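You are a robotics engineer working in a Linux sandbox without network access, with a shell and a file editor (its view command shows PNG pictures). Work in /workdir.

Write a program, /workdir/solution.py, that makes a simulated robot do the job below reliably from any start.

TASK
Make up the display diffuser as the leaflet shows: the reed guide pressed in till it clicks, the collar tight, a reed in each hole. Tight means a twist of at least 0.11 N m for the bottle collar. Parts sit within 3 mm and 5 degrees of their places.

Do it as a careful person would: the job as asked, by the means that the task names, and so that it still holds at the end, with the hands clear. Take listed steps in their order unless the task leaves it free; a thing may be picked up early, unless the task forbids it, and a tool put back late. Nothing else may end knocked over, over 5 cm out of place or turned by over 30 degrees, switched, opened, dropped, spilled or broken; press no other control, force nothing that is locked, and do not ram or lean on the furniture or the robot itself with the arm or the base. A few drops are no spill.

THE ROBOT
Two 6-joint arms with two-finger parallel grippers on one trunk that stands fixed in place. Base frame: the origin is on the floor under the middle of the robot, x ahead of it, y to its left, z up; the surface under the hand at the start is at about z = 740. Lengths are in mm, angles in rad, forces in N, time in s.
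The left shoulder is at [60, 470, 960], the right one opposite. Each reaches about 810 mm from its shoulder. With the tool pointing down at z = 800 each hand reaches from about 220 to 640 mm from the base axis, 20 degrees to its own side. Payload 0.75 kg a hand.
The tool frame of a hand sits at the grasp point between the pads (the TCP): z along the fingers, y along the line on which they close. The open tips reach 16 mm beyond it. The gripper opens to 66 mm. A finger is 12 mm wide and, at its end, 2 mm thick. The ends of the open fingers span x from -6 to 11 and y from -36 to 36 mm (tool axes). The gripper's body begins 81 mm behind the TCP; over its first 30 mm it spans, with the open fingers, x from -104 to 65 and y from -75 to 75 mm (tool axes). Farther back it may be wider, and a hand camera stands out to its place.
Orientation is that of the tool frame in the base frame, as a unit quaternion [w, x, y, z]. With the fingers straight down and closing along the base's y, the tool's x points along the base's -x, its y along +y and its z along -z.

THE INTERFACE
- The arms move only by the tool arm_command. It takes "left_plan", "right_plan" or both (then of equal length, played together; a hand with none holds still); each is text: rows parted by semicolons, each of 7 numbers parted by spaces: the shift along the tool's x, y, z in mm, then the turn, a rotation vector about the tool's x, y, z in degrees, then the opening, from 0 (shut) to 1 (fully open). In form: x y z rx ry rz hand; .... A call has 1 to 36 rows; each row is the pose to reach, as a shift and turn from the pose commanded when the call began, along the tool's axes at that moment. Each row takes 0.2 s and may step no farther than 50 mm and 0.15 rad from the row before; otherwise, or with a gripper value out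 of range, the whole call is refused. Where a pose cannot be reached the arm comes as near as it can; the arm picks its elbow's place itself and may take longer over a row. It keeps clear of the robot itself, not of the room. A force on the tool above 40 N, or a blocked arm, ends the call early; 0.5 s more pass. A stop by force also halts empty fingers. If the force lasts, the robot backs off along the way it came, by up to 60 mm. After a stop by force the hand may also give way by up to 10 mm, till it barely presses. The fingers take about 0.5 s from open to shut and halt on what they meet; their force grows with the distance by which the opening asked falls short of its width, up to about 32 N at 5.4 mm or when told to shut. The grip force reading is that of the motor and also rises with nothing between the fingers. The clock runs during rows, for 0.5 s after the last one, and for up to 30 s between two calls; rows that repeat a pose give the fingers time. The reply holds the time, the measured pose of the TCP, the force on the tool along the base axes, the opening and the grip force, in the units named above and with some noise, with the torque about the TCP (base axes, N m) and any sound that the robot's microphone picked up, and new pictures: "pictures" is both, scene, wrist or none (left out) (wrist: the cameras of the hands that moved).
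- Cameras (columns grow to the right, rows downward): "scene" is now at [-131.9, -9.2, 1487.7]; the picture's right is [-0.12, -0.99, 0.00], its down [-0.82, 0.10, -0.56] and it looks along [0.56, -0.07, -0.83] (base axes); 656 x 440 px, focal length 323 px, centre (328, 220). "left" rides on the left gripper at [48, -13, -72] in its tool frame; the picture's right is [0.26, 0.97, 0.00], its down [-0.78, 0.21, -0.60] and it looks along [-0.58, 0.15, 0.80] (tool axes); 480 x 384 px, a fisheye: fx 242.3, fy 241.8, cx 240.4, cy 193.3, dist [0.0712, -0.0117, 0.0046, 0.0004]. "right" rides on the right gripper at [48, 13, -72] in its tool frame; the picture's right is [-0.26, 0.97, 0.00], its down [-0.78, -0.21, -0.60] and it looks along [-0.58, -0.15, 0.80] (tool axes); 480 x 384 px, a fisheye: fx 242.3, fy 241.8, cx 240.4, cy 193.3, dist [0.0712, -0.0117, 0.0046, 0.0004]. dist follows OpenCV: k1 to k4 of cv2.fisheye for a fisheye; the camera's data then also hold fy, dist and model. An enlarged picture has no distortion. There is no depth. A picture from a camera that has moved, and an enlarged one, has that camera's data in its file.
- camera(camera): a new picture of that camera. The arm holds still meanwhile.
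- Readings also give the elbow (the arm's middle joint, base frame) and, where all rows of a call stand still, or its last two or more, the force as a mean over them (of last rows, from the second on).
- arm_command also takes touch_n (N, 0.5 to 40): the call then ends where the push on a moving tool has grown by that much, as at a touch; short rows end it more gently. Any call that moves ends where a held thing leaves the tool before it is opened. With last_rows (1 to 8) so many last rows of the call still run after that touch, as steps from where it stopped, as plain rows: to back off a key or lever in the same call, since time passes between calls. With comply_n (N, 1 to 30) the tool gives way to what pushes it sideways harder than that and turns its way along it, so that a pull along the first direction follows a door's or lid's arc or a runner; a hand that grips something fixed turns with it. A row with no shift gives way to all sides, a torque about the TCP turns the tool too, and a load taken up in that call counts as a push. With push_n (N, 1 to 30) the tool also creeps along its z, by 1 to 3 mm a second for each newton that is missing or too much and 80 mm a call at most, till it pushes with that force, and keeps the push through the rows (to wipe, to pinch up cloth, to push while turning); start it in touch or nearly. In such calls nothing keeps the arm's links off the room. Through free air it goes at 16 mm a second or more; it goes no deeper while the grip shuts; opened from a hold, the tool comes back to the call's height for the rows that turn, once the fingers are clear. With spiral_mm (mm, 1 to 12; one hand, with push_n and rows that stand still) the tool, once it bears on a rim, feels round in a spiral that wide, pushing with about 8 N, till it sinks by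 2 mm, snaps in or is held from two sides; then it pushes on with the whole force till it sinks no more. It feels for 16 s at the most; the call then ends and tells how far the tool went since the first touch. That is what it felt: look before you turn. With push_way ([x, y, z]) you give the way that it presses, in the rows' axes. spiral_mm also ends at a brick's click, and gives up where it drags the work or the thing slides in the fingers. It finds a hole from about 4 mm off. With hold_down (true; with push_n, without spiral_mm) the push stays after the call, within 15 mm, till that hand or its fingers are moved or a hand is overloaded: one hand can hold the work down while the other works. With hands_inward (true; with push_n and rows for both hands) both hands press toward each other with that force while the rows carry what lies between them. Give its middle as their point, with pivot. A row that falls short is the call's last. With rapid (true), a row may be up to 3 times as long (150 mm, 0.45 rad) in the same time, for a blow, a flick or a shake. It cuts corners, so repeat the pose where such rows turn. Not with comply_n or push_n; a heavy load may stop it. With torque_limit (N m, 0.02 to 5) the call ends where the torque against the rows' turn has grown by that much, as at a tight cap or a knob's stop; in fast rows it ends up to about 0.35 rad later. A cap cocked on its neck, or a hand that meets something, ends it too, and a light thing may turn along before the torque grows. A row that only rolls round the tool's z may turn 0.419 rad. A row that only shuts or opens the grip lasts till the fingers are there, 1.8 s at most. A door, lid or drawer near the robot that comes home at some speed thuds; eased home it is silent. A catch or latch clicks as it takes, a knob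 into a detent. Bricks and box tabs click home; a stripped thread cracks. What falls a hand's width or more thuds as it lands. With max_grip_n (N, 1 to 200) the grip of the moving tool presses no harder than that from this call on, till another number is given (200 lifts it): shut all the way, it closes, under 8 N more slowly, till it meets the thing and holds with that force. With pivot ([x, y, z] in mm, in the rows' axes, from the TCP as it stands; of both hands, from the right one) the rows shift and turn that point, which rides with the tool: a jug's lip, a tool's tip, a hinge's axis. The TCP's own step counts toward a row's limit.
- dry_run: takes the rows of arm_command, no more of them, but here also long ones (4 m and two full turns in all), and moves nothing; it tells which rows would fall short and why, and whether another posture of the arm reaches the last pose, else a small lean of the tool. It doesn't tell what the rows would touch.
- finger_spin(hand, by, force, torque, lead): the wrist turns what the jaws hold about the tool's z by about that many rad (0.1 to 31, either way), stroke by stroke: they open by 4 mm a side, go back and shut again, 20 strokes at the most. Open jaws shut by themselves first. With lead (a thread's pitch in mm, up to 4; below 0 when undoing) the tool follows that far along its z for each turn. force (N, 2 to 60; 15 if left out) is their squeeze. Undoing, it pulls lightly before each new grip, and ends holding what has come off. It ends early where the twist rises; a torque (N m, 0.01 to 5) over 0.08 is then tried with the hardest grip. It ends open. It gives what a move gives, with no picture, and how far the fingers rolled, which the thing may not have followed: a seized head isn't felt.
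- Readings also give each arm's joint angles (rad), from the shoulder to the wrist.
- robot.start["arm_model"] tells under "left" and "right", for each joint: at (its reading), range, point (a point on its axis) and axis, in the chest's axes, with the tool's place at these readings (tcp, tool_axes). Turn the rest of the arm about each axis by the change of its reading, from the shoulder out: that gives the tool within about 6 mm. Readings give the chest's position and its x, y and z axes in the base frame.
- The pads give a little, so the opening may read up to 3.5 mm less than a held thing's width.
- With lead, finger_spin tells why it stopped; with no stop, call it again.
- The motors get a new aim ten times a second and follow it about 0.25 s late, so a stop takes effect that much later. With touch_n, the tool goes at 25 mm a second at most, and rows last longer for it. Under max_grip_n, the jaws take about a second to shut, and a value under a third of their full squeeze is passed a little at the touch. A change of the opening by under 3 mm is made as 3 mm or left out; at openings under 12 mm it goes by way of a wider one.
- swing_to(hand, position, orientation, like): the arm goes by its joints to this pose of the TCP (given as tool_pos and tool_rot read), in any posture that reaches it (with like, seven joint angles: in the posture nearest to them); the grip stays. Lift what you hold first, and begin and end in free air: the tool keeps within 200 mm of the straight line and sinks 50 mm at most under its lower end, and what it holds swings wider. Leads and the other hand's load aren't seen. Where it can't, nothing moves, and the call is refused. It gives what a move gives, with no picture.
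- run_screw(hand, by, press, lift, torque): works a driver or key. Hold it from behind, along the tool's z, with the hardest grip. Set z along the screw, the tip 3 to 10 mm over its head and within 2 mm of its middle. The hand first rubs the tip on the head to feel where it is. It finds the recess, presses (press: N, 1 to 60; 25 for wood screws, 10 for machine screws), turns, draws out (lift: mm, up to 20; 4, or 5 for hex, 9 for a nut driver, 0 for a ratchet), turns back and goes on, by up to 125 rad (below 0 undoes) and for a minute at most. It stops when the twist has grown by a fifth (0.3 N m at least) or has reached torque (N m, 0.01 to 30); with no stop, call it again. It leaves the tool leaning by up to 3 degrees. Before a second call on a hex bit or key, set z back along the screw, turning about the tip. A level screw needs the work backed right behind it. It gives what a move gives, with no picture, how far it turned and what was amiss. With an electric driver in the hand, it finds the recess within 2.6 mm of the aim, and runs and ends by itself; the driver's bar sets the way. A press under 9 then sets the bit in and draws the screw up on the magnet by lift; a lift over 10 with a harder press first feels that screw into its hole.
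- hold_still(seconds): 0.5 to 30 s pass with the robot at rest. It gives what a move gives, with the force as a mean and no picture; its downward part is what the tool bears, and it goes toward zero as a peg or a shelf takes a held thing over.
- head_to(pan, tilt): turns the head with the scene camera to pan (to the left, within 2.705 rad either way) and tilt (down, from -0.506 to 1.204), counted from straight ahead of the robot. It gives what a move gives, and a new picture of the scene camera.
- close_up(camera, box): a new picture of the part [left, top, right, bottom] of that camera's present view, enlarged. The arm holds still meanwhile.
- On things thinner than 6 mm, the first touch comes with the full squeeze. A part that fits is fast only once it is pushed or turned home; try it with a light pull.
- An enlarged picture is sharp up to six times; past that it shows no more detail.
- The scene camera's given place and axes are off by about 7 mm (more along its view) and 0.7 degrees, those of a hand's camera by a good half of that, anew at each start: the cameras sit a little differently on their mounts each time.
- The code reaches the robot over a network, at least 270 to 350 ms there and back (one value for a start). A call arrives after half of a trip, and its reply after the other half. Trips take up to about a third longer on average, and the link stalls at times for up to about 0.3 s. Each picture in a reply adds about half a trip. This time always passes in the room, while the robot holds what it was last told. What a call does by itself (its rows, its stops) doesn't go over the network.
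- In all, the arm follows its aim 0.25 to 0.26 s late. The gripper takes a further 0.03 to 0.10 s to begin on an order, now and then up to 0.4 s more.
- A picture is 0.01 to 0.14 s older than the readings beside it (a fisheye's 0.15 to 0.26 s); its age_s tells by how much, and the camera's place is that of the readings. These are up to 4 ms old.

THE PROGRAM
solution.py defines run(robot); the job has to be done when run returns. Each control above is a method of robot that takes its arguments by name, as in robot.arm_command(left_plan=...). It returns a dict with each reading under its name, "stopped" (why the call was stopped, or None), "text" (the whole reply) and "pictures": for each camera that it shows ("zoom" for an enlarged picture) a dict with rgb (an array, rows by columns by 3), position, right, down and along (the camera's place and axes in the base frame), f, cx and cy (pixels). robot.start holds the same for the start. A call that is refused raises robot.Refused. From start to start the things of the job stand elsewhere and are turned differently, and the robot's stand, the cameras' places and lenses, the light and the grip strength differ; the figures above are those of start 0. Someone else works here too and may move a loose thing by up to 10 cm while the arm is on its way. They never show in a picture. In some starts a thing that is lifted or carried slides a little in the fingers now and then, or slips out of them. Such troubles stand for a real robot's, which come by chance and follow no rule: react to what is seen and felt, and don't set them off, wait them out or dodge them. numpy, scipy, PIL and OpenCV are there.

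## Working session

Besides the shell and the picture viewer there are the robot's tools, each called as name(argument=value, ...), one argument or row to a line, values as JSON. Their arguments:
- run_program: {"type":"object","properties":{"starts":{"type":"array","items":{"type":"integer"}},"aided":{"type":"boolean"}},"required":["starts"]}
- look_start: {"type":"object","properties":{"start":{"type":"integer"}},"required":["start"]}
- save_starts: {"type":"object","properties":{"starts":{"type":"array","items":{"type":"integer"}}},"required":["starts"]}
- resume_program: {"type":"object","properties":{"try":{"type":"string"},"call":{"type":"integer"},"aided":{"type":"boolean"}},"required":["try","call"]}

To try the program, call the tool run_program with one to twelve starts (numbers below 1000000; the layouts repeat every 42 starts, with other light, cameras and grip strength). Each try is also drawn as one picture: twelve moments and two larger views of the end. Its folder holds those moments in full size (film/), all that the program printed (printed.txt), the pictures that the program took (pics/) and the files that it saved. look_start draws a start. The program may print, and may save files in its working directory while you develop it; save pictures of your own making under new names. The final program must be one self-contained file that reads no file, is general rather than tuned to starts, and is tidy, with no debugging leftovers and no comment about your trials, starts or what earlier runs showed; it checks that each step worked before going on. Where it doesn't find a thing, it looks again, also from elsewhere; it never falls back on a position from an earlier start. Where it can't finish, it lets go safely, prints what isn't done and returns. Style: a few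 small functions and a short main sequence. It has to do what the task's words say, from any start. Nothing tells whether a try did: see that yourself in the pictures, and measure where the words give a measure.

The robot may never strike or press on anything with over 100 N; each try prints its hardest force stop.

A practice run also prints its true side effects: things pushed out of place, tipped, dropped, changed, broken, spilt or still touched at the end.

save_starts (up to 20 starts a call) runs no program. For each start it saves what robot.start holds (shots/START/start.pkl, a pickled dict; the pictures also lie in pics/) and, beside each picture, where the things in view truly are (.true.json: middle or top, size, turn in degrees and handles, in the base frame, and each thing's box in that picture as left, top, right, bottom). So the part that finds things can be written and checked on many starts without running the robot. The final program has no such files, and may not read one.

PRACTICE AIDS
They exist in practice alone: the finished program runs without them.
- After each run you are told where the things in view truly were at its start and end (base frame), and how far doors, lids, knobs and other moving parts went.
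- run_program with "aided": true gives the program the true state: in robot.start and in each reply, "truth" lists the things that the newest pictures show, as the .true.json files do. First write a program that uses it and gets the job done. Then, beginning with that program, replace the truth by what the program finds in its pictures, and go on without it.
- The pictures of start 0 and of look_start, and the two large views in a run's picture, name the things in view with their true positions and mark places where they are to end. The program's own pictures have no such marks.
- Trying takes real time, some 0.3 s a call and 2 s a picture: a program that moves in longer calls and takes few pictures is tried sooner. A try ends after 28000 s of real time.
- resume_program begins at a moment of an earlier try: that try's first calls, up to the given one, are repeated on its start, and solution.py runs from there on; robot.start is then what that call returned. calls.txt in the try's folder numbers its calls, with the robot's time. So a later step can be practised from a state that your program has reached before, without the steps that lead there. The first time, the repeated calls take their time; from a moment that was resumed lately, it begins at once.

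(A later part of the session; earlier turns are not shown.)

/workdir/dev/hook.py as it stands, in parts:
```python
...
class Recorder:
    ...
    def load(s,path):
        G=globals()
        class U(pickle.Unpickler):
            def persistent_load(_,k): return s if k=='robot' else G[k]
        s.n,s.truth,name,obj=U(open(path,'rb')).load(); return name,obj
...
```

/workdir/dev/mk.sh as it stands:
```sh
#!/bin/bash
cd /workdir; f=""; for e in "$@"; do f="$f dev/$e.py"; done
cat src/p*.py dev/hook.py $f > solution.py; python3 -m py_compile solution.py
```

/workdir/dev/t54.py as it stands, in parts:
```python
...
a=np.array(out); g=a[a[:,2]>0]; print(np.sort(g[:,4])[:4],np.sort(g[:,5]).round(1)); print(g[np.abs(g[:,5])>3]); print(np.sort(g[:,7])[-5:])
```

run_program(
  starts=[32,33,34,35,36,37,38,39,40,41],
)

```text
start 32: the program ran to its end; ended at 1647 s after 899 calls; force stops 0; side effects: none; picture: runs/052_start32/film.png
truly, at the start (base frame, mm): diffuser bottle middle [499.0, 109.0, 768.0], turned -85.0 degrees; diffuser reed middle [286.0, -190.0, 762.0], turned 180.0 degrees; diffuser reed middle [308.0, -190.0, 762.0], turned 180.0 degrees; diffuser reed middle [330.0, -190.0, 762.0], turned 180.0 degrees; diffuser reed middle [352.0, -190.0, 762.0], turned 180.0 degrees; diffuser reed middle [374.0, -190.0, 762.0], turned 180.0 degrees; reed guide middle [258.0, 200.0, 756.0], turned 6.0 degrees; bottle collar middle [348.0, 217.0, 761.0], turned 167.0 degrees; teak plinth middle [340.0, 20.0, 761.0], turned -90.0 degrees; diffuser parts board middle [330.0, 0.0, 751.0], turned -90.0 degrees
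truly, at the end (base frame, mm): diffuser bottle middle [338.0, 22.0, 798.0], turned 65.0 degrees; diffuser reed middle [342.0, 27.0, 860.0], turned 60.0 degrees; diffuser reed middle [347.0, 20.0, 860.0], turned 59.0 degrees; diffuser reed middle [330.0, 28.0, 860.0], turned 61.0 degrees; diffuser reed middle [340.0, 16.0, 860.0], turned 60.0 degrees; diffuser reed middle [330.0, 17.0, 860.0], turned 61.0 degrees; reed guide middle [338.0, 22.0, 842.0], turned -101.0 degrees; bottle collar middle [338.0, 22.0, 840.0], turned -121.0 degrees
Setback: the bottle is no longer where it was

start 33: the program ran to its end; ended at 1596 s after 808 calls; force stops 0; side effects: none; picture: runs/052_start33/film.png
truly, at the start (base frame, mm): diffuser bottle middle [398.0, 100.0, 792.0], turned 95.0 degrees; diffuser reed middle [286.0, -290.0, 762.0], turned -180.0 degrees; diffuser reed middle [308.0, -290.0, 762.0], turned -180.0 degrees; diffuser reed middle [330.0, -290.0, 762.0], turned -180.0 degrees; diffuser reed middle [352.0, -290.0, 762.0], turned -180.0 degrees; diffuser reed middle [374.0, -290.0, 762.0], turned -180.0 degrees; reed guide middle [248.0, 83.0, 756.0], turned 6.0 degrees; bottle collar middle [223.0, 137.0, 758.0], turned 169.0 degrees; teak plinth middle [340.0, -80.0, 761.0], turned -90.0 degrees; diffuser parts board middle [330.0, -100.0, 751.0], turned -90.0 degrees; diffuser leaflet middle [651.0, -130.0, 873.0], turned -75.0 degrees
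truly, at the end (base frame, mm): diffuser bottle middle [339.0, -82.0, 798.0], turned 139.0 degrees; diffuser reed middle [333.0, -89.0, 860.0], turned 53.0 degrees; diffuser reed middle [329.0, -81.0, 860.0], turned 55.0 degrees; diffuser reed middle [344.0, -88.0, 860.0], turned 53.0 degrees; diffuser reed middle [337.0, -74.0, 860.0], turned 56.0 degrees; diffuser reed middle [346.0, -81.0, 860.0], turned 51.0 degrees; reed guide middle [339.0, -82.0, 842.0], turned 5.0 degrees; bottle collar middle [339.0, -82.0, 840.0], turned 19.0 degrees
Setback: the bottle is no longer where it was

start 34: the program ran to its end; ended at 1444 s after 793 calls; force stops 0; side effects: none; picture: runs/052_start34/film.png
truly, at the start (base frame, mm): diffuser bottle middle [511.0, 148.0, 792.0], turned 144.0 degrees; diffuser reed middle [386.0, -190.0, 762.0], turned -180.0 degrees; diffuser reed middle [408.0, -190.0, 762.0], turned -180.0 degrees; diffuser reed middle [430.0, -190.0, 762.0], turned -180.0 degrees; diffuser reed middle [452.0, -190.0, 762.0], turned -180.0 degrees; diffuser reed middle [474.0, -190.0, 762.0], turned -180.0 degrees; reed guide middle [408.0, 142.0, 756.0], turned 97.0 degrees; bottle collar middle [290.0, 124.0, 752.0], turned -31.0 degrees; teak plinth middle [440.0, 20.0, 761.0], turned -90.0 degrees; diffuser parts board middle [430.0, 0.0, 751.0], turned -90.0 degrees; diffuser leaflet middle [745.0, -68.0, 873.0], turned -98.0 degrees
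truly, at the end (base frame, mm): diffuser bottle middle [437.0, 20.0, 798.0], turned 95.0 degrees; diffuser reed middle [446.0, 22.0, 860.0], turned 51.0 degrees; diffuser reed middle [441.0, 26.0, 860.0], turned 52.0 degrees; diffuser reed middle [438.0, 14.0, 860.0], turned 51.0 degrees; diffuser reed middle [428.0, 25.0, 860.0], turned 53.0 degrees; diffuser reed middle [430.0, 14.0, 860.0], turned 52.0 degrees; reed guide middle [437.0, 20.0, 842.0], turned 53.0 degrees; bottle collar middle [437.0, 20.0, 840.0], turned 93.0 degrees

start 35: the program ran to its end; ended at 1459 s after 801 calls; force stops 0; side effects: none; picture: runs/052_start35/film.png
truly, at the start (base frame, mm): diffuser bottle middle [262.0, 144.0, 788.0], turned 85.0 degrees; diffuser reed middle [336.0, -190.0, 762.0], turned -180.0 degrees; diffuser reed middle [358.0, -190.0, 762.0], turned -180.0 degrees; diffuser reed middle [380.0, -190.0, 762.0], turned -180.0 degrees; diffuser reed middle [402.0, -190.0, 762.0], turned -180.0 degrees; diffuser reed middle [424.0, -190.0, 762.0], turned -180.0 degrees; reed guide middle [488.0, 179.0, 754.0], turned -100.0 degrees; bottle collar middle [249.0, 252.0, 752.0], turned 107.0 degrees; teak plinth middle [390.0, 20.0, 761.0], turned -90.0 degrees; diffuser parts board middle [380.0, 0.0, 751.0], turned -90.0 degrees
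truly, at the end (base frame, mm): diffuser bottle middle [387.0, 22.0, 798.0], turned 147.0 degrees; diffuser reed middle [394.0, 24.0, 860.0], turned 55.0 degrees; diffuser reed middle [386.0, 31.0, 860.0], turned 56.0 degrees; diffuser reed middle [392.0, 17.0, 860.0], turned 56.0 degrees; diffuser reed middle [378.0, 21.0, 860.0], turned 58.0 degrees; diffuser reed middle [386.0, 15.0, 860.0], turned 57.0 degrees; reed guide middle [387.0, 22.0, 842.0], turned 16.0 degrees; bottle collar middle [387.0, 22.0, 840.0], turned -29.0 degrees

start 36: the program ran to its end; ended at 1300 s after 709 calls; force stops 0; side effects: none; picture: runs/052_start36/film.png
truly, at the start (base frame, mm): diffuser bottle middle [547.0, -34.0, 788.0], turned -25.0 degrees; diffuser reed middle [386.0, -340.0, 762.0], turned -180.0 degrees; diffuser reed middle [408.0, -340.0, 762.0], turned -180.0 degrees; diffuser reed middle [430.0, -340.0, 762.0], turned -180.0 degrees; diffuser reed middle [452.0, -340.0, 762.0], turned -180.0 degrees; diffuser reed middle [474.0, -340.0, 762.0], turned -180.0 degrees; reed guide middle [345.0, 21.0, 756.0], turned 106.0 degrees; bottle collar middle [275.0, -228.0, 752.0], turned 85.0 degrees; teak plinth middle [440.0, -130.0, 761.0], turned -90.0 degrees; diffuser parts board middle [430.0, -150.0, 751.0], turned -90.0 degrees
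truly, at the end (base frame, mm): diffuser bottle middle [437.0, -133.0, 798.0], turned 37.0 degrees; diffuser reed middle [433.0, -140.0, 860.0], turned 42.0 degrees; diffuser reed middle [429.0, -128.0, 860.0], turned 43.0 degrees; diffuser reed middle [442.0, -138.0, 860.0], turned 40.0 degrees; diffuser reed middle [440.0, -123.0, 860.0], turned 43.0 degrees; diffuser reed middle [444.0, -132.0, 860.0], turned 40.0 degrees; reed guide middle [437.0, -133.0, 842.0], turned 141.0 degrees; bottle collar middle [437.0, -133.0, 840.0], turned -147.0 degrees

start 37: the program ran to its end; ended at 1869 s after 986 calls; force stops 0; side effects: none; picture: runs/052_start37/film.png
truly, at the start (base frame, mm): diffuser bottle middle [566.0, 59.0, 792.0], turned -16.0 degrees; diffuser reed middle [436.0, -290.0, 762.0], turned -180.0 degrees; diffuser reed middle [458.0, -290.0, 762.0], turned -180.0 degrees; diffuser reed middle [480.0, -290.0, 762.0], turned -180.0 degrees; diffuser reed middle [502.0, -290.0, 762.0], turned -180.0 degrees; diffuser reed middle [524.0, -290.0, 762.0], turned -180.0 degrees; reed guide middle [585.0, -24.0, 752.0], turned -159.0 degrees; bottle collar middle [396.0, 138.0, 761.0], turned 152.0 degrees; teak plinth middle [490.0, -80.0, 761.0], turned -90.0 degrees; diffuser parts board middle [480.0, -100.0, 751.0], turned -90.0 degrees
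truly, at the end (base frame, mm): diffuser bottle middle [488.0, -83.0, 798.0], turned -90.0 degrees; diffuser reed middle [481.0, -83.0, 860.0], turned 40.0 degrees; diffuser reed middle [485.0, -93.0, 860.0], turned 40.0 degrees; diffuser reed middle [485.0, -74.0, 860.0], turned 43.0 degrees; diffuser reed middle [496.0, -88.0, 860.0], turned 41.0 degrees; diffuser reed middle [494.0, -80.0, 860.0], turned 42.0 degrees; reed guide middle [488.0, -83.0, 842.0], turned 100.0 degrees; bottle collar middle [488.0, -83.0, 840.0], turned -28.0 degrees

start 38: the program ran to its end; ended at 1479 s after 824 calls; force stops 0; side effects: none; picture: runs/052_start38/film.png
truly, at the start (base frame, mm): diffuser bottle middle [411.0, 135.0, 792.0], turned 38.0 degrees; diffuser reed middle [436.0, -190.0, 762.0], turned 180.0 degrees; diffuser reed middle [458.0, -190.0, 762.0], turned 180.0 degrees; diffuser reed middle [480.0, -190.0, 762.0], turned 180.0 degrees; diffuser reed middle [502.0, -190.0, 762.0], turned 180.0 degrees; diffuser reed middle [524.0, -190.0, 762.0], turned 180.0 degrees; reed guide middle [594.0, 160.0, 747.0], turned -43.0 degrees; bottle collar middle [593.0, 232.0, 757.0], turned -4.0 degrees; teak plinth middle [490.0, 20.0, 761.0], turned -90.0 degrees; diffuser parts board middle [480.0, 0.0, 751.0], turned -90.0 degrees
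truly, at the end (base frame, mm): diffuser bottle middle [479.0, 30.0, 798.0], turned 8.0 degrees; diffuser reed middle [488.0, 31.0, 860.0], turned 49.0 degrees; diffuser reed middle [476.0, 24.0, 860.0], turned 50.0 degrees; diffuser reed middle [472.0, 30.0, 860.0], turned 51.0 degrees; diffuser reed middle [483.0, 21.0, 860.0], turned 50.0 degrees; diffuser reed middle [481.0, 36.0, 860.0], turned 51.0 degrees; reed guide middle [479.0, 30.0, 842.0], turned -146.0 degrees; bottle collar middle [479.0, 30.0, 840.0], turned 87.0 degrees

start 39: the program ran to its end; ended at 1465 s after 781 calls; force stops 0; side effects: none; picture: runs/052_start39/film.png
truly, at the start (base frame, mm): diffuser bottle middle [517.0, 185.0, 792.0], turned 95.0 degrees; diffuser reed middle [386.0, -190.0, 762.0], turned -180.0 degrees; diffuser reed middle [408.0, -190.0, 762.0], turned -180.0 degrees; diffuser reed middle [430.0, -190.0, 762.0], turned -180.0 degrees; diffuser reed middle [452.0, -190.0, 762.0], turned -180.0 degrees; diffuser reed middle [474.0, -190.0, 762.0], turned -180.0 degrees; reed guide middle [357.0, 173.0, 756.0], turned -41.0 degrees; bottle collar middle [399.0, 236.0, 761.0], turned -136.0 degrees; teak plinth middle [440.0, 20.0, 761.0], turned -90.0 degrees; diffuser parts board middle [430.0, 0.0, 751.0], turned -90.0 degrees
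truly, at the end (base frame, mm): diffuser bottle middle [434.0, 25.0, 798.0], turned 23.0 degrees; diffuser reed middle [440.0, 25.0, 860.0], turned 52.0 degrees; diffuser reed middle [427.0, 33.0, 860.0], turned 54.0 degrees; diffuser reed middle [424.0, 24.0, 860.0], turned 57.0 degrees; diffuser reed middle [432.0, 19.0, 860.0], turned 52.0 degrees; diffuser reed middle [438.0, 34.0, 860.0], turned 54.0 degrees; reed guide middle [434.0, 25.0, 842.0], turned -108.0 degrees; bottle collar middle [434.0, 25.0, 840.0], turned -23.0 degrees

start 40: the program ran to its end; ended at 1455 s after 799 calls; force stops 0; side effects: none; picture: runs/052_start40/film.png
truly, at the start (base frame, mm): diffuser bottle middle [413.0, 207.0, 792.0], turned 51.0 degrees; diffuser reed middle [286.0, -190.0, 762.0], turned -180.0 degrees; diffuser reed middle [308.0, -190.0, 762.0], turned -180.0 degrees; diffuser reed middle [330.0, -190.0, 762.0], turned -180.0 degrees; diffuser reed middle [352.0, -190.0, 762.0], turned -180.0 degrees; diffuser reed middle [374.0, -190.0, 762.0], turned -180.0 degrees; reed guide middle [263.0, 196.0, 756.0], turned -40.0 degrees; bottle collar middle [330.0, 245.0, 761.0], turned -90.0 degrees; diffuser parts board middle [330.0, 0.0, 751.0], turned -90.0 degrees; teak plinth middle [340.0, 20.0, 761.0], turned -90.0 degrees; diffuser leaflet middle [670.0, -44.0, 873.0], turned -79.0 degrees
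truly, at the end (base frame, mm): diffuser bottle middle [338.0, 24.0, 798.0], turned -97.0 degrees; diffuser reed middle [328.0, 22.0, 860.0], turned 63.0 degrees; diffuser reed middle [337.0, 17.0, 860.0], turned 63.0 degrees; diffuser reed middle [330.0, 30.0, 860.0], turned 62.0 degrees; diffuser reed middle [343.0, 20.0, 860.0], turned 59.0 degrees; diffuser reed middle [340.0, 30.0, 860.0], turned 60.0 degrees; reed guide middle [338.0, 24.0, 842.0], turned 37.0 degrees; bottle collar middle [338.0, 24.0, 840.0], turned -89.0 degrees
Setback: the collar has slipped out of the fingers

start 41: the program ran to its end; ended at 1400 s after 765 calls; force stops 0; side effects: none; picture: runs/052_start41/film.png
truly, at the start (base frame, mm): diffuser bottle middle [449.0, -4.0, 788.0], turned -60.0 degrees; diffuser reed middle [286.0, -140.0, 762.0], turned 180.0 degrees; diffuser reed middle [308.0, -140.0, 762.0], turned 180.0 degrees; diffuser reed middle [330.0, -140.0, 762.0], turned 180.0 degrees; diffuser reed middle [352.0, -140.0, 762.0], turned 180.0 degrees; diffuser reed middle [374.0, -140.0, 762.0], turned 180.0 degrees; reed guide middle [236.0, 214.0, 756.0], turned 178.0 degrees; bottle collar middle [440.0, 274.0, 757.0], turned 115.0 degrees; teak plinth middle [340.0, 70.0, 761.0], turned -90.0 degrees; diffuser parts board middle [330.0, 50.0, 751.0], turned -90.0 degrees; diffuser leaflet middle [665.0, 21.0, 873.0], turned -109.0 degrees
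truly, at the end (base frame, mm): diffuser bottle middle [339.0, 69.0, 798.0], turned 135.0 degrees; diffuser reed middle [335.0, 64.0, 860.0], turned 62.0 degrees; diffuser reed middle [332.0, 71.0, 860.0], turned 63.0 degrees; diffuser reed middle [347.0, 64.0, 860.0], turned 61.0 degrees; diffuser reed middle [335.0, 77.0, 860.0], turned 66.0 degrees; diffuser reed middle [345.0, 72.0, 860.0], turned 62.0 degrees; reed guide middle [339.0, 69.0, 842.0], turned -59.0 degrees; bottle collar middle [339.0, 69.0, 840.0], turned 44.0 degrees
```

```bash
cd /workdir; ls runs/052_start32 runs/052_start32/film; head -c 700 runs/052_start32/calls.txt; echo; sed -n 500,503p runs/052_start32/calls.txt | cut -c1-400; ls runs/052_start32/pics | tail -5; cat runs/052_start*/printed.txt
```

```text
runs/052_start32:
calls.txt
film
film.png
pics
printed.txt
solution.py

runs/052_start32/film:
00_0s.png
01_56s.png
02_95s.png
03_165s.png
04_248s.png
05_394s.png
06_553s.png
07_797s.png
08_936s.png
09_1165s.png
10_1361s.png
11_1647s.png
1 2.1 s swing_to
2 4.2 s swing_to
3 4.5 s camera
4 5.2 s close_up
5 5.7 s close_up
6 6.1 s close_up
7 12.3 s arm_command
8 17.1 s arm_command
9 18.6 s arm_command
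10 19.7 s swing_to
11 21.0 s hold_still
12 21.4 s camera
13 26.7 s arm_command
14 30.5 s arm_command
15 31.6 s swing_to
16 32.9 s hold_still
17 33.2 s camera
18 38.5 s arm_command
19 43.3 s arm_command
20 48.1 s arm_command
21 49.2 s swing_to
22 50.5 s hold_still
23 50.8 s camera
24 56.2 s arm_command
25 61.0 s arm_command
26 62.7 s arm_command
27 63.7 s swing_to
28 65.1 s hold_still
29 65.4 s camera
30 70.7 s arm_command
31 74.9 s arm_command
32 76.0 s swing_to
33 77.3 s hold_still
34 77.6 s camera
35 82.9 s arm_command
36 87.3 s 
500 949.4 s arm_command
501 950.4 s arm_command
502 951.4 s arm_command
503 953.4 s arm_command
921_zoom.png
923_zoom.json
923_zoom.png
953_zoom.json
953_zoom.png
Setback: the bottle is no longer where it was
Setback: the bottle is no longer where it was
Setback: the collar has slipped out of the fingers
```

View /workdir/runs/052_start40/film.png

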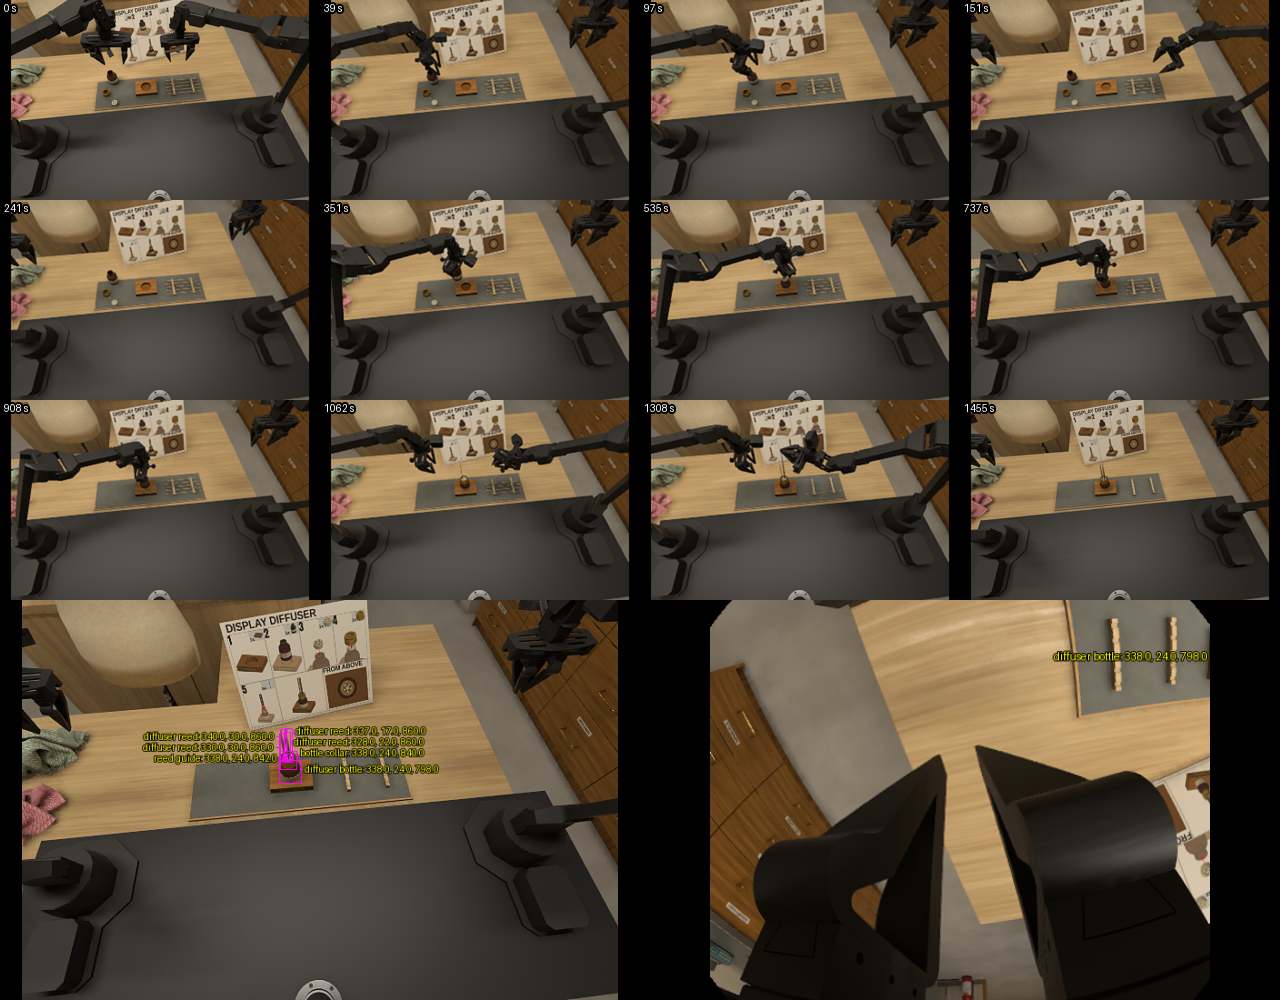

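```bash
cd /workdir; python3 - <<'EOF'
import cv2,glob,numpy as np
ims=[]
for s in range(32,42):
    f=max(glob.glob(f'runs/052_start{s}/pics/*_zoom.png'),key=lambda f:int(f.split('/')[-1].split('_')[0]))
    im=cv2.resize(cv2.imread(f),(380,380),interpolation=cv2.INTER_AREA); cv2.putText(im,str(s),(8,28),0,.9,(0,255,255),2); ims.append(im)
cv2.imwrite('/tmp/a.png',np.vstack([np.hstack(ims[:5]),np.hstack(ims[5:])]))
EOF
```

```text
(no output)
```

View /tmp/a.png

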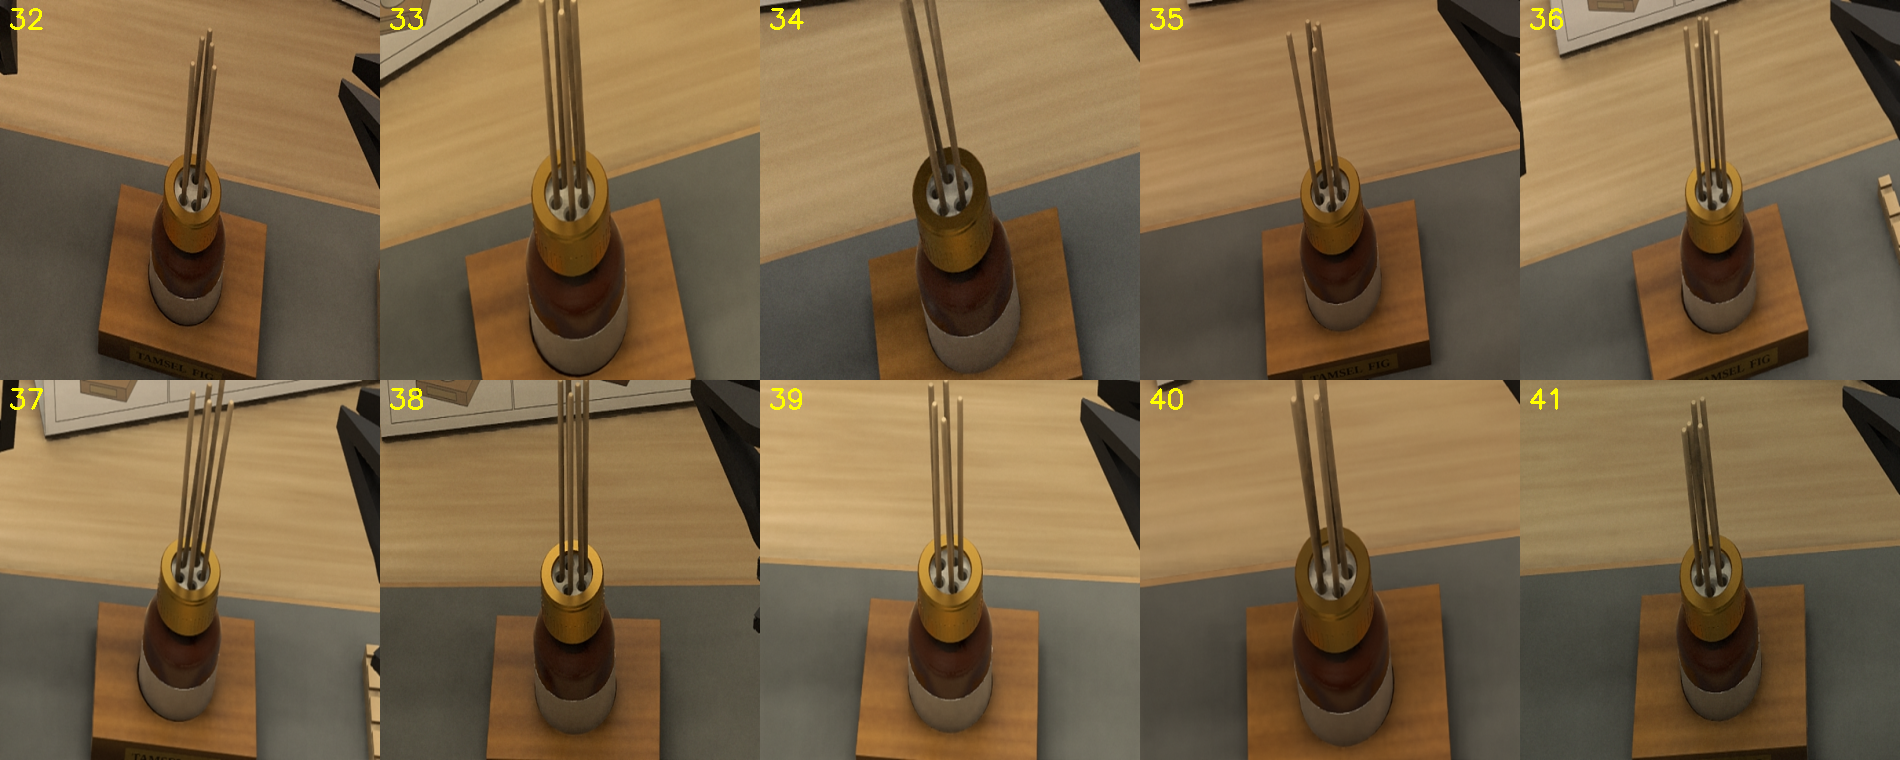

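run_program(
  starts=[425,441,447,428,429,430,434,422,424,427,435,457],
)

```text
start 425: the program ran to its end; ended at 1562 s after 829 calls; force stops 0; side effects: none; picture: runs/053_start425/film.png
truly, at the start (base frame, mm): diffuser bottle middle [544.0, -266.0, 768.0], turned 97.0 degrees; diffuser reed middle [336.0, -340.0, 762.0], turned -180.0 degrees; diffuser reed middle [358.0, -340.0, 762.0], turned -180.0 degrees; diffuser reed middle [380.0, -340.0, 762.0], turned -180.0 degrees; diffuser reed middle [402.0, -340.0, 762.0], turned -180.0 degrees; diffuser reed middle [424.0, -340.0, 762.0], turned -180.0 degrees; reed guide middle [467.0, 12.0, 756.0], turned 110.0 degrees; bottle collar middle [482.0, 82.0, 759.0], turned 159.0 degrees; teak plinth middle [390.0, -130.0, 761.0], turned -90.0 degrees; diffuser parts board middle [380.0, -150.0, 751.0], turned -90.0 degrees
truly, at the end (base frame, mm): diffuser bottle middle [388.0, -130.0, 798.0], turned -132.0 degrees; diffuser reed middle [392.0, -121.0, 860.0], turned 45.0 degrees; diffuser reed middle [398.0, -130.0, 860.0], turned 44.0 degrees; diffuser reed middle [381.0, -124.0, 860.0], turned 46.0 degrees; diffuser reed middle [388.0, -139.0, 860.0], turned 44.0 degrees; diffuser reed middle [379.0, -132.0, 860.0], turned 44.0 degrees; reed guide middle [388.0, -130.0, 842.0], turned -174.0 degrees; bottle collar middle [388.0, -130.0, 840.0], turned -138.0 degrees; diffuser parts board middle [379.0, -150.0, 751.0], turned -90.0 degrees; teak plinth middle [389.0, -130.0, 761.0], turned -91.0 degrees
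Setback: the collar has slipped out of the fingers

start 441: the program ran to its end; ended at 1554 s after 814 calls; force stops 0; side effects: none; picture: runs/053_start441/film.png
truly, at the start (base frame, mm): diffuser bottle middle [599.0, -31.0, 768.0], turned -87.0 degrees; diffuser reed middle [386.0, -290.0, 762.0], turned 180.0 degrees; diffuser reed middle [408.0, -290.0, 762.0], turned 180.0 degrees; diffuser reed middle [430.0, -290.0, 762.0], turned 180.0 degrees; diffuser reed middle [452.0, -290.0, 762.0], turned 180.0 degrees; diffuser reed middle [474.0, -290.0, 762.0], turned 180.0 degrees; reed guide middle [478.0, 97.0, 756.0], turned -133.0 degrees; bottle collar middle [330.0, 125.0, 760.0], turned -80.0 degrees; teak plinth middle [440.0, -80.0, 761.0], turned -90.0 degrees; diffuser parts board middle [430.0, -100.0, 751.0], turned -90.0 degrees
truly, at the end (base frame, mm): diffuser bottle middle [437.0, -83.0, 798.0], turned -78.0 degrees; diffuser reed middle [444.0, -81.0, 860.0], turned 45.0 degrees; diffuser reed middle [440.0, -76.0, 860.0], turned 47.0 degrees; diffuser reed middle [440.0, -89.0, 860.0], turned 46.0 degrees; diffuser reed middle [430.0, -76.0, 860.0], turned 47.0 degrees; diffuser reed middle [431.0, -85.0, 860.0], turned 46.0 degrees; reed guide middle [437.0, -83.0, 842.0], turned -20.0 degrees; bottle collar middle [437.0, -83.0, 840.0], turned 70.0 degrees

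start 447: the program ran to its end; ended at 1615 s after 850 calls; force stops 0; side effects: none; picture: runs/053_start447/film.png
truly, at the start (base frame, mm): diffuser bottle middle [482.0, 77.0, 768.0], turned 71.0 degrees; diffuser reed middle [286.0, -240.0, 762.0], turned 180.0 degrees; diffuser reed middle [308.0, -240.0, 762.0], turned 180.0 degrees; diffuser reed middle [330.0, -240.0, 762.0], turned 180.0 degrees; diffuser reed middle [352.0, -240.0, 762.0], turned 180.0 degrees; diffuser reed middle [374.0, -240.0, 762.0], turned 180.0 degrees; reed guide middle [263.0, 116.0, 756.0], turned -95.0 degrees; bottle collar middle [206.0, 78.0, 752.0], turned -103.0 degrees; teak plinth middle [340.0, -30.0, 761.0], turned -90.0 degrees; diffuser parts board middle [330.0, -50.0, 751.0], turned -90.0 degrees; diffuser leaflet middle [650.0, -76.0, 873.0], turned -79.0 degrees
truly, at the end (base frame, mm): diffuser bottle middle [341.0, -31.0, 798.0], turned 42.0 degrees; diffuser reed middle [348.0, -32.0, 860.0], turned 56.0 degrees; diffuser reed middle [338.0, -25.0, 860.0], turned 57.0 degrees; diffuser reed middle [341.0, -40.0, 860.0], turned 56.0 degrees; diffuser reed middle [334.0, -31.0, 860.0], turned 57.0 degrees; diffuser reed middle [345.0, -27.0, 860.0], turned 58.0 degrees; reed guide middle [341.0, -31.0, 842.0], turned -111.0 degrees; bottle collar middle [341.0, -31.0, 840.0], turned -5.0 degrees

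start 428: the program ran to its end; ended at 1715 s after 927 calls; force stops 0; side effects: none; picture: runs/053_start428/film.png
truly, at the start (base frame, mm): diffuser bottle middle [421.0, 158.0, 792.0], turned -121.0 degrees; diffuser reed middle [286.0, -240.0, 762.0], turned -180.0 degrees; diffuser reed middle [308.0, -240.0, 762.0], turned -180.0 degrees; diffuser reed middle [330.0, -240.0, 762.0], turned -180.0 degrees; diffuser reed middle [352.0, -240.0, 762.0], turned -180.0 degrees; diffuser reed middle [374.0, -240.0, 762.0], turned -180.0 degrees; reed guide middle [468.0, -45.0, 748.0], turned -30.0 degrees; bottle collar middle [189.0, 170.0, 752.0], turned -91.0 degrees; teak plinth middle [340.0, -30.0, 761.0], turned -90.0 degrees; diffuser parts board middle [330.0, -50.0, 751.0], turned -90.0 degrees; diffuser leaflet middle [687.0, -64.0, 873.0], turned -83.0 degrees
truly, at the end (base frame, mm): diffuser bottle middle [340.0, -33.0, 798.0], turned -116.0 degrees; diffuser reed middle [333.0, -33.0, 860.0], turned 56.0 degrees; diffuser reed middle [337.0, -39.0, 860.0], turned 58.0 degrees; diffuser reed middle [336.0, -24.0, 860.0], turned 58.0 degrees; diffuser reed middle [349.0, -35.0, 860.0], turned 56.0 degrees; diffuser reed middle [345.0, -29.0, 860.0], turned 56.0 degrees; reed guide middle [340.0, -33.0, 842.0], turned 103.0 degrees; bottle collar middle [340.0, -33.0, 840.0], turned 146.0 degrees
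Setback: the left hand was stopped

start 429: the program ran to its end; ended at 1508 s after 803 calls; force stops 0; side effects: none; picture: runs/053_start429/film.png
truly, at the start (base frame, mm): diffuser bottle middle [499.0, -137.0, 788.0], turned 144.0 degrees; diffuser reed middle [336.0, -340.0, 762.0], turned -180.0 degrees; diffuser reed middle [358.0, -340.0, 762.0], turned -180.0 degrees; diffuser reed middle [380.0, -340.0, 762.0], turned -180.0 degrees; diffuser reed middle [402.0, -340.0, 762.0], turned -180.0 degrees; diffuser reed middle [424.0, -340.0, 762.0], turned -180.0 degrees; reed guide middle [520.0, 36.0, 747.0], turned 104.0 degrees; bottle collar middle [365.0, 89.0, 761.0], turned -77.0 degrees; teak plinth middle [390.0, -130.0, 761.0], turned -90.0 degrees; diffuser parts board middle [380.0, -150.0, 751.0], turned -90.0 degrees
truly, at the end (base frame, mm): diffuser bottle middle [387.0, -132.0, 798.0], turned -141.0 degrees; diffuser reed middle [396.0, -132.0, 860.0], turned 44.0 degrees; diffuser reed middle [386.0, -123.0, 860.0], turned 46.0 degrees; diffuser reed middle [393.0, -139.0, 860.0], turned 48.0 degrees; diffuser reed middle [379.0, -127.0, 860.0], turned 47.0 degrees; diffuser reed middle [383.0, -138.0, 860.0], turned 46.0 degrees; reed guide middle [387.0, -132.0, 842.0], turned 137.0 degrees; bottle collar middle [387.0, -132.0, 840.0], turned 164.0 degrees; diffuser parts board middle [378.0, -150.0, 751.0], turned -90.0 degrees

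start 430: the program ran to its end; ended at 1697 s after 845 calls; force stops 0; side effects: none; picture: runs/053_start430/film.png
truly, at the start (base frame, mm): diffuser bottle middle [337.0, 105.0, 792.0], turned -94.0 degrees; diffuser reed middle [286.0, -290.0, 762.0], turned -180.0 degrees; diffuser reed middle [308.0, -290.0, 762.0], turned -180.0 degrees; diffuser reed middle [330.0, -290.0, 762.0], turned -180.0 degrees; diffuser reed middle [352.0, -290.0, 762.0], turned -180.0 degrees; diffuser reed middle [374.0, -290.0, 762.0], turned -180.0 degrees; reed guide middle [218.0, -172.0, 754.0], turned -146.0 degrees; bottle collar middle [218.0, 6.0, 757.0], turned -46.0 degrees; teak plinth middle [340.0, -80.0, 761.0], turned -90.0 degrees; diffuser parts board middle [330.0, -100.0, 751.0], turned -90.0 degrees; diffuser leaflet middle [650.0, -92.0, 873.0], turned -81.0 degrees
truly, at the end (base frame, mm): diffuser bottle middle [339.0, -82.0, 798.0], turned -52.0 degrees; diffuser reed middle [336.0, -91.0, 860.0], turned 54.0 degrees; diffuser reed middle [333.0, -79.0, 860.0], turned 53.0 degrees; diffuser reed middle [345.0, -89.0, 860.0], turned 52.0 degrees; diffuser reed middle [336.0, -73.0, 860.0], turned 56.0 degrees; diffuser reed middle [346.0, -80.0, 860.0], turned 54.0 degrees; reed guide middle [339.0, -82.0, 842.0], turned -133.0 degrees; bottle collar middle [339.0, -82.0, 840.0], turned 81.0 degrees
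Setback: the bottle is no longer where it was

start 434: the program ran to its end; ended at 2032 s after 1038 calls; force stops 3, the hardest at 44 N; side effects: none; picture: runs/053_start434/film.png
truly, at the start (base frame, mm): diffuser bottle middle [557.0, 217.0, 792.0], turned -102.0 degrees; diffuser reed middle [436.0, -140.0, 762.0], turned 180.0 degrees; diffuser reed middle [458.0, -140.0, 762.0], turned 180.0 degrees; diffuser reed middle [480.0, -140.0, 762.0], turned 180.0 degrees; diffuser reed middle [502.0, -140.0, 762.0], turned 180.0 degrees; diffuser reed middle [524.0, -140.0, 762.0], turned 180.0 degrees; reed guide middle [595.0, -31.0, 754.0], turned -80.0 degrees; bottle collar middle [333.0, 300.0, 752.0], turned 119.0 degrees; teak plinth middle [490.0, 70.0, 761.0], turned -90.0 degrees; diffuser parts board middle [480.0, 50.0, 751.0], turned -90.0 degrees
truly, at the end (base frame, mm): diffuser bottle middle [485.0, 72.0, 798.0], turned -107.0 degrees; diffuser reed middle [492.0, 76.0, 860.0], turned 50.0 degrees; diffuser reed middle [483.0, 81.0, 860.0], turned 51.0 degrees; diffuser reed middle [484.0, 62.0, 860.0], turned 51.0 degrees; diffuser reed middle [476.0, 72.0, 860.0], turned 52.0 degrees; diffuser reed middle [494.0, 68.0, 860.0], turned 51.0 degrees; reed guide middle [485.0, 72.0, 842.0], turned -119.0 degrees; bottle collar middle [485.0, 72.0, 840.0], turned -154.0 degrees
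Setback: the bottle has slid in the fingers
Setback: the left hand was stopped
Setback: the left hand was stopped
Setback: the left hand was stopped
Setback: the reed guide has slid in the fingers

start 422: the program ran to its end; ended at 1806 s after 944 calls; force stops 0; side effects: none; picture: runs/053_start422/film.png
truly, at the start (base frame, mm): diffuser bottle middle [553.0, 191.0, 792.0], turned 45.0 degrees; diffuser reed middle [436.0, -190.0, 762.0], turned -180.0 degrees; diffuser reed middle [458.0, -190.0, 762.0], turned -180.0 degrees; diffuser reed middle [480.0, -190.0, 762.0], turned -180.0 degrees; diffuser reed middle [502.0, -190.0, 762.0], turned -180.0 degrees; diffuser reed middle [524.0, -190.0, 762.0], turned -180.0 degrees; reed guide middle [413.0, 182.0, 756.0], turned -132.0 degrees; bottle collar middle [429.0, 244.0, 761.0], turned -18.0 degrees; teak plinth middle [490.0, 20.0, 761.0], turned -90.0 degrees; diffuser parts board middle [480.0, 0.0, 751.0], turned -90.0 degrees
truly, at the end (base frame, mm): diffuser bottle middle [478.0, 32.0, 798.0], turned -48.0 degrees; diffuser reed middle [480.0, 38.0, 860.0], turned 51.0 degrees; diffuser reed middle [482.0, 23.0, 860.0], turned 50.0 degrees; diffuser reed middle [475.0, 26.0, 860.0], turned 50.0 degrees; diffuser reed middle [470.0, 37.0, 860.0], turned 51.0 degrees; diffuser reed middle [487.0, 35.0, 860.0], turned 48.0 degrees; reed guide middle [478.0, 32.0, 842.0], turned -5.0 degrees; bottle collar middle [478.0, 32.0, 840.0], turned -161.0 degrees

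start 424: the program ran to its end; ended at 1568 s after 863 calls; force stops 0; side effects: none; picture: runs/053_start424/film.png
truly, at the start (base frame, mm): diffuser bottle middle [559.0, 184.0, 792.0], turned -54.0 degrees; diffuser reed middle [436.0, -190.0, 762.0], turned -180.0 degrees; diffuser reed middle [458.0, -190.0, 762.0], turned -180.0 degrees; diffuser reed middle [480.0, -190.0, 762.0], turned -180.0 degrees; diffuser reed middle [502.0, -190.0, 762.0], turned -180.0 degrees; diffuser reed middle [524.0, -190.0, 762.0], turned -180.0 degrees; reed guide middle [372.0, 178.0, 748.0], turned -43.0 degrees; bottle collar middle [439.0, 224.0, 761.0], turned -45.0 degrees; diffuser parts board middle [480.0, 0.0, 751.0], turned -90.0 degrees; teak plinth middle [490.0, 20.0, 761.0], turned -90.0 degrees
truly, at the end (base frame, mm): diffuser bottle middle [479.0, 30.0, 798.0], turned -76.0 degrees; diffuser reed middle [485.0, 33.0, 860.0], turned 49.0 degrees; diffuser reed middle [470.0, 32.0, 860.0], turned 51.0 degrees; diffuser reed middle [475.0, 22.0, 860.0], turned 50.0 degrees; diffuser reed middle [476.0, 36.0, 860.0], turned 50.0 degrees; diffuser reed middle [485.0, 25.0, 860.0], turned 49.0 degrees; reed guide middle [479.0, 30.0, 842.0], turned 90.0 degrees; bottle collar middle [479.0, 30.0, 840.0], turned 44.0 degrees

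start 427: the program ran to its end; ended at 1435 s after 787 calls; force stops 0; side effects: none; picture: runs/053_start427/film.png
truly, at the start (base frame, mm): diffuser bottle middle [445.0, -67.0, 788.0], turned 100.0 degrees; diffuser reed middle [286.0, -290.0, 762.0], turned 180.0 degrees; diffuser reed middle [308.0, -290.0, 762.0], turned 180.0 degrees; diffuser reed middle [330.0, -290.0, 762.0], turned 180.0 degrees; diffuser reed middle [352.0, -290.0, 762.0], turned 180.0 degrees; diffuser reed middle [374.0, -290.0, 762.0], turned 180.0 degrees; reed guide middle [243.0, -181.0, 756.0], turned 2.0 degrees; bottle collar middle [200.0, 127.0, 752.0], turned -98.0 degrees; teak plinth middle [340.0, -80.0, 761.0], turned -90.0 degrees; diffuser parts board middle [330.0, -100.0, 751.0], turned -90.0 degrees; diffuser leaflet middle [646.0, -133.0, 873.0], turned -97.0 degrees
truly, at the end (base frame, mm): diffuser bottle middle [339.0, -83.0, 798.0], turned -129.0 degrees; diffuser reed middle [348.0, -82.0, 860.0], turned 53.0 degrees; diffuser reed middle [337.0, -73.0, 860.0], turned 55.0 degrees; diffuser reed middle [343.0, -87.0, 860.0], turned 55.0 degrees; diffuser reed middle [329.0, -81.0, 860.0], turned 55.0 degrees; diffuser reed middle [335.0, -88.0, 860.0], turned 53.0 degrees; reed guide middle [339.0, -83.0, 842.0], turned -75.0 degrees; bottle collar middle [339.0, -83.0, 840.0], turned 81.0 degrees

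start 435: the program ran to its end; ended at 1399 s after 754 calls; force stops 0; side effects: none; picture: runs/053_start435/film.png
truly, at the start (base frame, mm): diffuser bottle middle [445.0, -8.0, 788.0], turned -169.0 degrees; diffuser reed middle [286.0, -90.0, 762.0], turned 180.0 degrees; diffuser reed middle [308.0, -90.0, 762.0], turned 180.0 degrees; diffuser reed middle [330.0, -90.0, 762.0], turned 180.0 degrees; diffuser reed middle [352.0, -90.0, 762.0], turned 180.0 degrees; diffuser reed middle [374.0, -90.0, 762.0], turned 180.0 degrees; reed guide middle [240.0, 25.0, 756.0], turned -24.0 degrees; bottle collar middle [199.0, 188.0, 752.0], turned -72.0 degrees; teak plinth middle [340.0, 120.0, 761.0], turned -90.0 degrees; diffuser parts board middle [330.0, 100.0, 751.0], turned -90.0 degrees
truly, at the end (base frame, mm): diffuser bottle middle [335.0, 125.0, 798.0], turned 8.0 degrees; diffuser reed middle [339.0, 134.0, 860.0], turned 64.0 degrees; diffuser reed middle [334.0, 116.0, 860.0], turned 65.0 degrees; diffuser reed middle [328.0, 125.0, 860.0], turned 63.0 degrees; diffuser reed middle [332.0, 131.0, 860.0], turned 66.0 degrees; diffuser reed middle [344.0, 121.0, 860.0], turned 64.0 degrees; reed guide middle [335.0, 125.0, 842.0], turned -36.0 degrees; bottle collar middle [335.0, 125.0, 840.0], turned 91.0 degrees; teak plinth middle [336.0, 125.0, 761.0], turned -91.0 degrees

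start 457: the program ran to its end; ended at 1993 s after 1025 calls; force stops 0; side effects: none; picture: runs/053_start457/film.png
truly, at the start (base frame, mm): diffuser bottle middle [566.0, 59.0, 792.0], turned -16.0 degrees; diffuser reed middle [436.0, -290.0, 762.0], turned -180.0 degrees; diffuser reed middle [458.0, -290.0, 762.0], turned -180.0 degrees; diffuser reed middle [480.0, -290.0, 762.0], turned -180.0 degrees; diffuser reed middle [502.0, -290.0, 762.0], turned -180.0 degrees; diffuser reed middle [524.0, -290.0, 762.0], turned -180.0 degrees; reed guide middle [585.0, -24.0, 752.0], turned -159.0 degrees; bottle collar middle [396.0, 138.0, 761.0], turned 152.0 degrees; teak plinth middle [490.0, -80.0, 761.0], turned -90.0 degrees; diffuser parts board middle [480.0, -100.0, 751.0], turned -90.0 degrees
truly, at the end (base frame, mm): diffuser bottle middle [486.0, -84.0, 798.0], turned -94.0 degrees; diffuser reed middle [487.0, -94.0, 860.0], turned 41.0 degrees; diffuser reed middle [479.0, -84.0, 860.0], turned 41.0 degrees; diffuser reed middle [482.0, -79.0, 860.0], turned 43.0 degrees; diffuser reed middle [494.0, -89.0, 860.0], turned 41.0 degrees; diffuser reed middle [492.0, -80.0, 860.0], turned 42.0 degrees; reed guide middle [486.0, -84.0, 842.0], turned 103.0 degrees; bottle collar middle [486.0, -84.0, 840.0], turned -24.0 degrees
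Setback: the bottle is no longer where it was
```

```bash
cd /workdir; grep -vE "(arm_command|hold_still|close_up|swing_to|camera)$" runs/053_start434/calls.txt runs/053_start428/calls.txt | head; dev/mk.sh
```

```text
(no output)
```

run_program(
  starts=[434,428],
  aided=true,
)

```text
start 434: the program ran to its end; ended at 1779 s after 919 calls; force stops 0; side effects: none; picture: runs/054_start434/film.png
truly, at the start (base frame, mm): diffuser bottle middle [557.0, 217.0, 792.0], turned -102.0 degrees; diffuser reed middle [436.0, -140.0, 762.0], turned 180.0 degrees; diffuser reed middle [458.0, -140.0, 762.0], turned 180.0 degrees; diffuser reed middle [480.0, -140.0, 762.0], turned 180.0 degrees; diffuser reed middle [502.0, -140.0, 762.0], turned 180.0 degrees; diffuser reed middle [524.0, -140.0, 762.0], turned 180.0 degrees; reed guide middle [595.0, -31.0, 754.0], turned -80.0 degrees; bottle collar middle [333.0, 300.0, 752.0], turned 119.0 degrees; teak plinth middle [490.0, 70.0, 761.0], turned -90.0 degrees; diffuser parts board middle [480.0, 50.0, 751.0], turned -90.0 degrees
truly, at the end (base frame, mm): diffuser bottle middle [487.0, 71.0, 798.0], turned -138.0 degrees; diffuser reed middle [490.0, 77.0, 860.0], turned 51.0 degrees; diffuser reed middle [496.0, 66.0, 860.0], turned 49.0 degrees; diffuser reed middle [483.0, 76.0, 860.0], turned 52.0 degrees; diffuser reed middle [488.0, 62.0, 860.0], turned 51.0 degrees; diffuser reed middle [480.0, 71.0, 860.0], turned 51.0 degrees; reed guide middle [487.0, 71.0, 842.0], turned 104.0 degrees; bottle collar middle [487.0, 71.0, 840.0], turned -168.0 degrees
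t=1779 calls 919 survey 100; room 0; bottle 89; guide 371; collar 452; reed 122; reed 93; reed 106; reed 95; reed 98

start 428: the program ran to its end; ended at 1654 s after 885 calls; force stops 0; side effects: none; picture: runs/054_start428/film.png
truly, at the start (base frame, mm): diffuser bottle middle [421.0, 158.0, 792.0], turned -121.0 degrees; diffuser reed middle [286.0, -240.0, 762.0], turned -180.0 degrees; diffuser reed middle [308.0, -240.0, 762.0], turned -180.0 degrees; diffuser reed middle [330.0, -240.0, 762.0], turned -180.0 degrees; diffuser reed middle [352.0, -240.0, 762.0], turned -180.0 degrees; diffuser reed middle [374.0, -240.0, 762.0], turned -180.0 degrees; reed guide middle [468.0, -45.0, 748.0], turned -30.0 degrees; bottle collar middle [189.0, 170.0, 752.0], turned -91.0 degrees; teak plinth middle [340.0, -30.0, 761.0], turned -90.0 degrees; diffuser parts board middle [330.0, -50.0, 751.0], turned -90.0 degrees; diffuser leaflet middle [687.0, -64.0, 873.0], turned -83.0 degrees
truly, at the end (base frame, mm): diffuser bottle middle [337.0, -33.0, 798.0], turned -108.0 degrees; diffuser reed middle [332.0, -38.0, 860.0], turned 58.0 degrees; diffuser reed middle [327.0, -33.0, 860.0], turned 59.0 degrees; diffuser reed middle [343.0, -38.0, 860.0], turned 57.0 degrees; diffuser reed middle [335.0, -27.0, 860.0], turned 60.0 degrees; diffuser reed middle [345.0, -32.0, 860.0], turned 57.0 degrees; reed guide middle [337.0, -33.0, 842.0], turned 148.0 degrees; bottle collar middle [337.0, -33.0, 840.0], turned -133.0 degrees
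t=1654 calls 885 survey 99; room 0; bottle 168; guide 269; collar 388; reed 115; reed 86; reed 92; reed 98; reed 86
```

```bash
cd /workdir; cp final_a.py solution.py; python3 - <<'EOF'
import cv2,glob,numpy as np,json
d='runs/053_start434'
fs=sorted(glob.glob(d+'/pics/*_zoom.png'),key=lambda f:int(f.split('/')[-1].split('_')[0]))
fs=[f for f in fs if 90<int(f.split('/')[-1].split('_')[0])<620]; print(len(fs))
ims=[]
for f in fs[:60]:
    j=json.load(open(f[:-3]+'json')); im=cv2.resize(cv2.imread(f),(190,190),interpolation=cv2.INTER_AREA)
    cv2.putText(im,f.split('/')[-1].split('_')[0],(4,16),0,.55,(0,255,255),2); cv2.putText(im,str(np.int32(j['position'])),(2,184),0,.45,(0,255,0),1); ims.append(im)
ims+=[0*ims[0]]*(-len(ims)%10)
cv2.imwrite('/tmp/a.png',np.vstack([np.hstack(ims[i:i+10]) for i in range(0,len(ims),10)]))
EOF
```

```text
65
```

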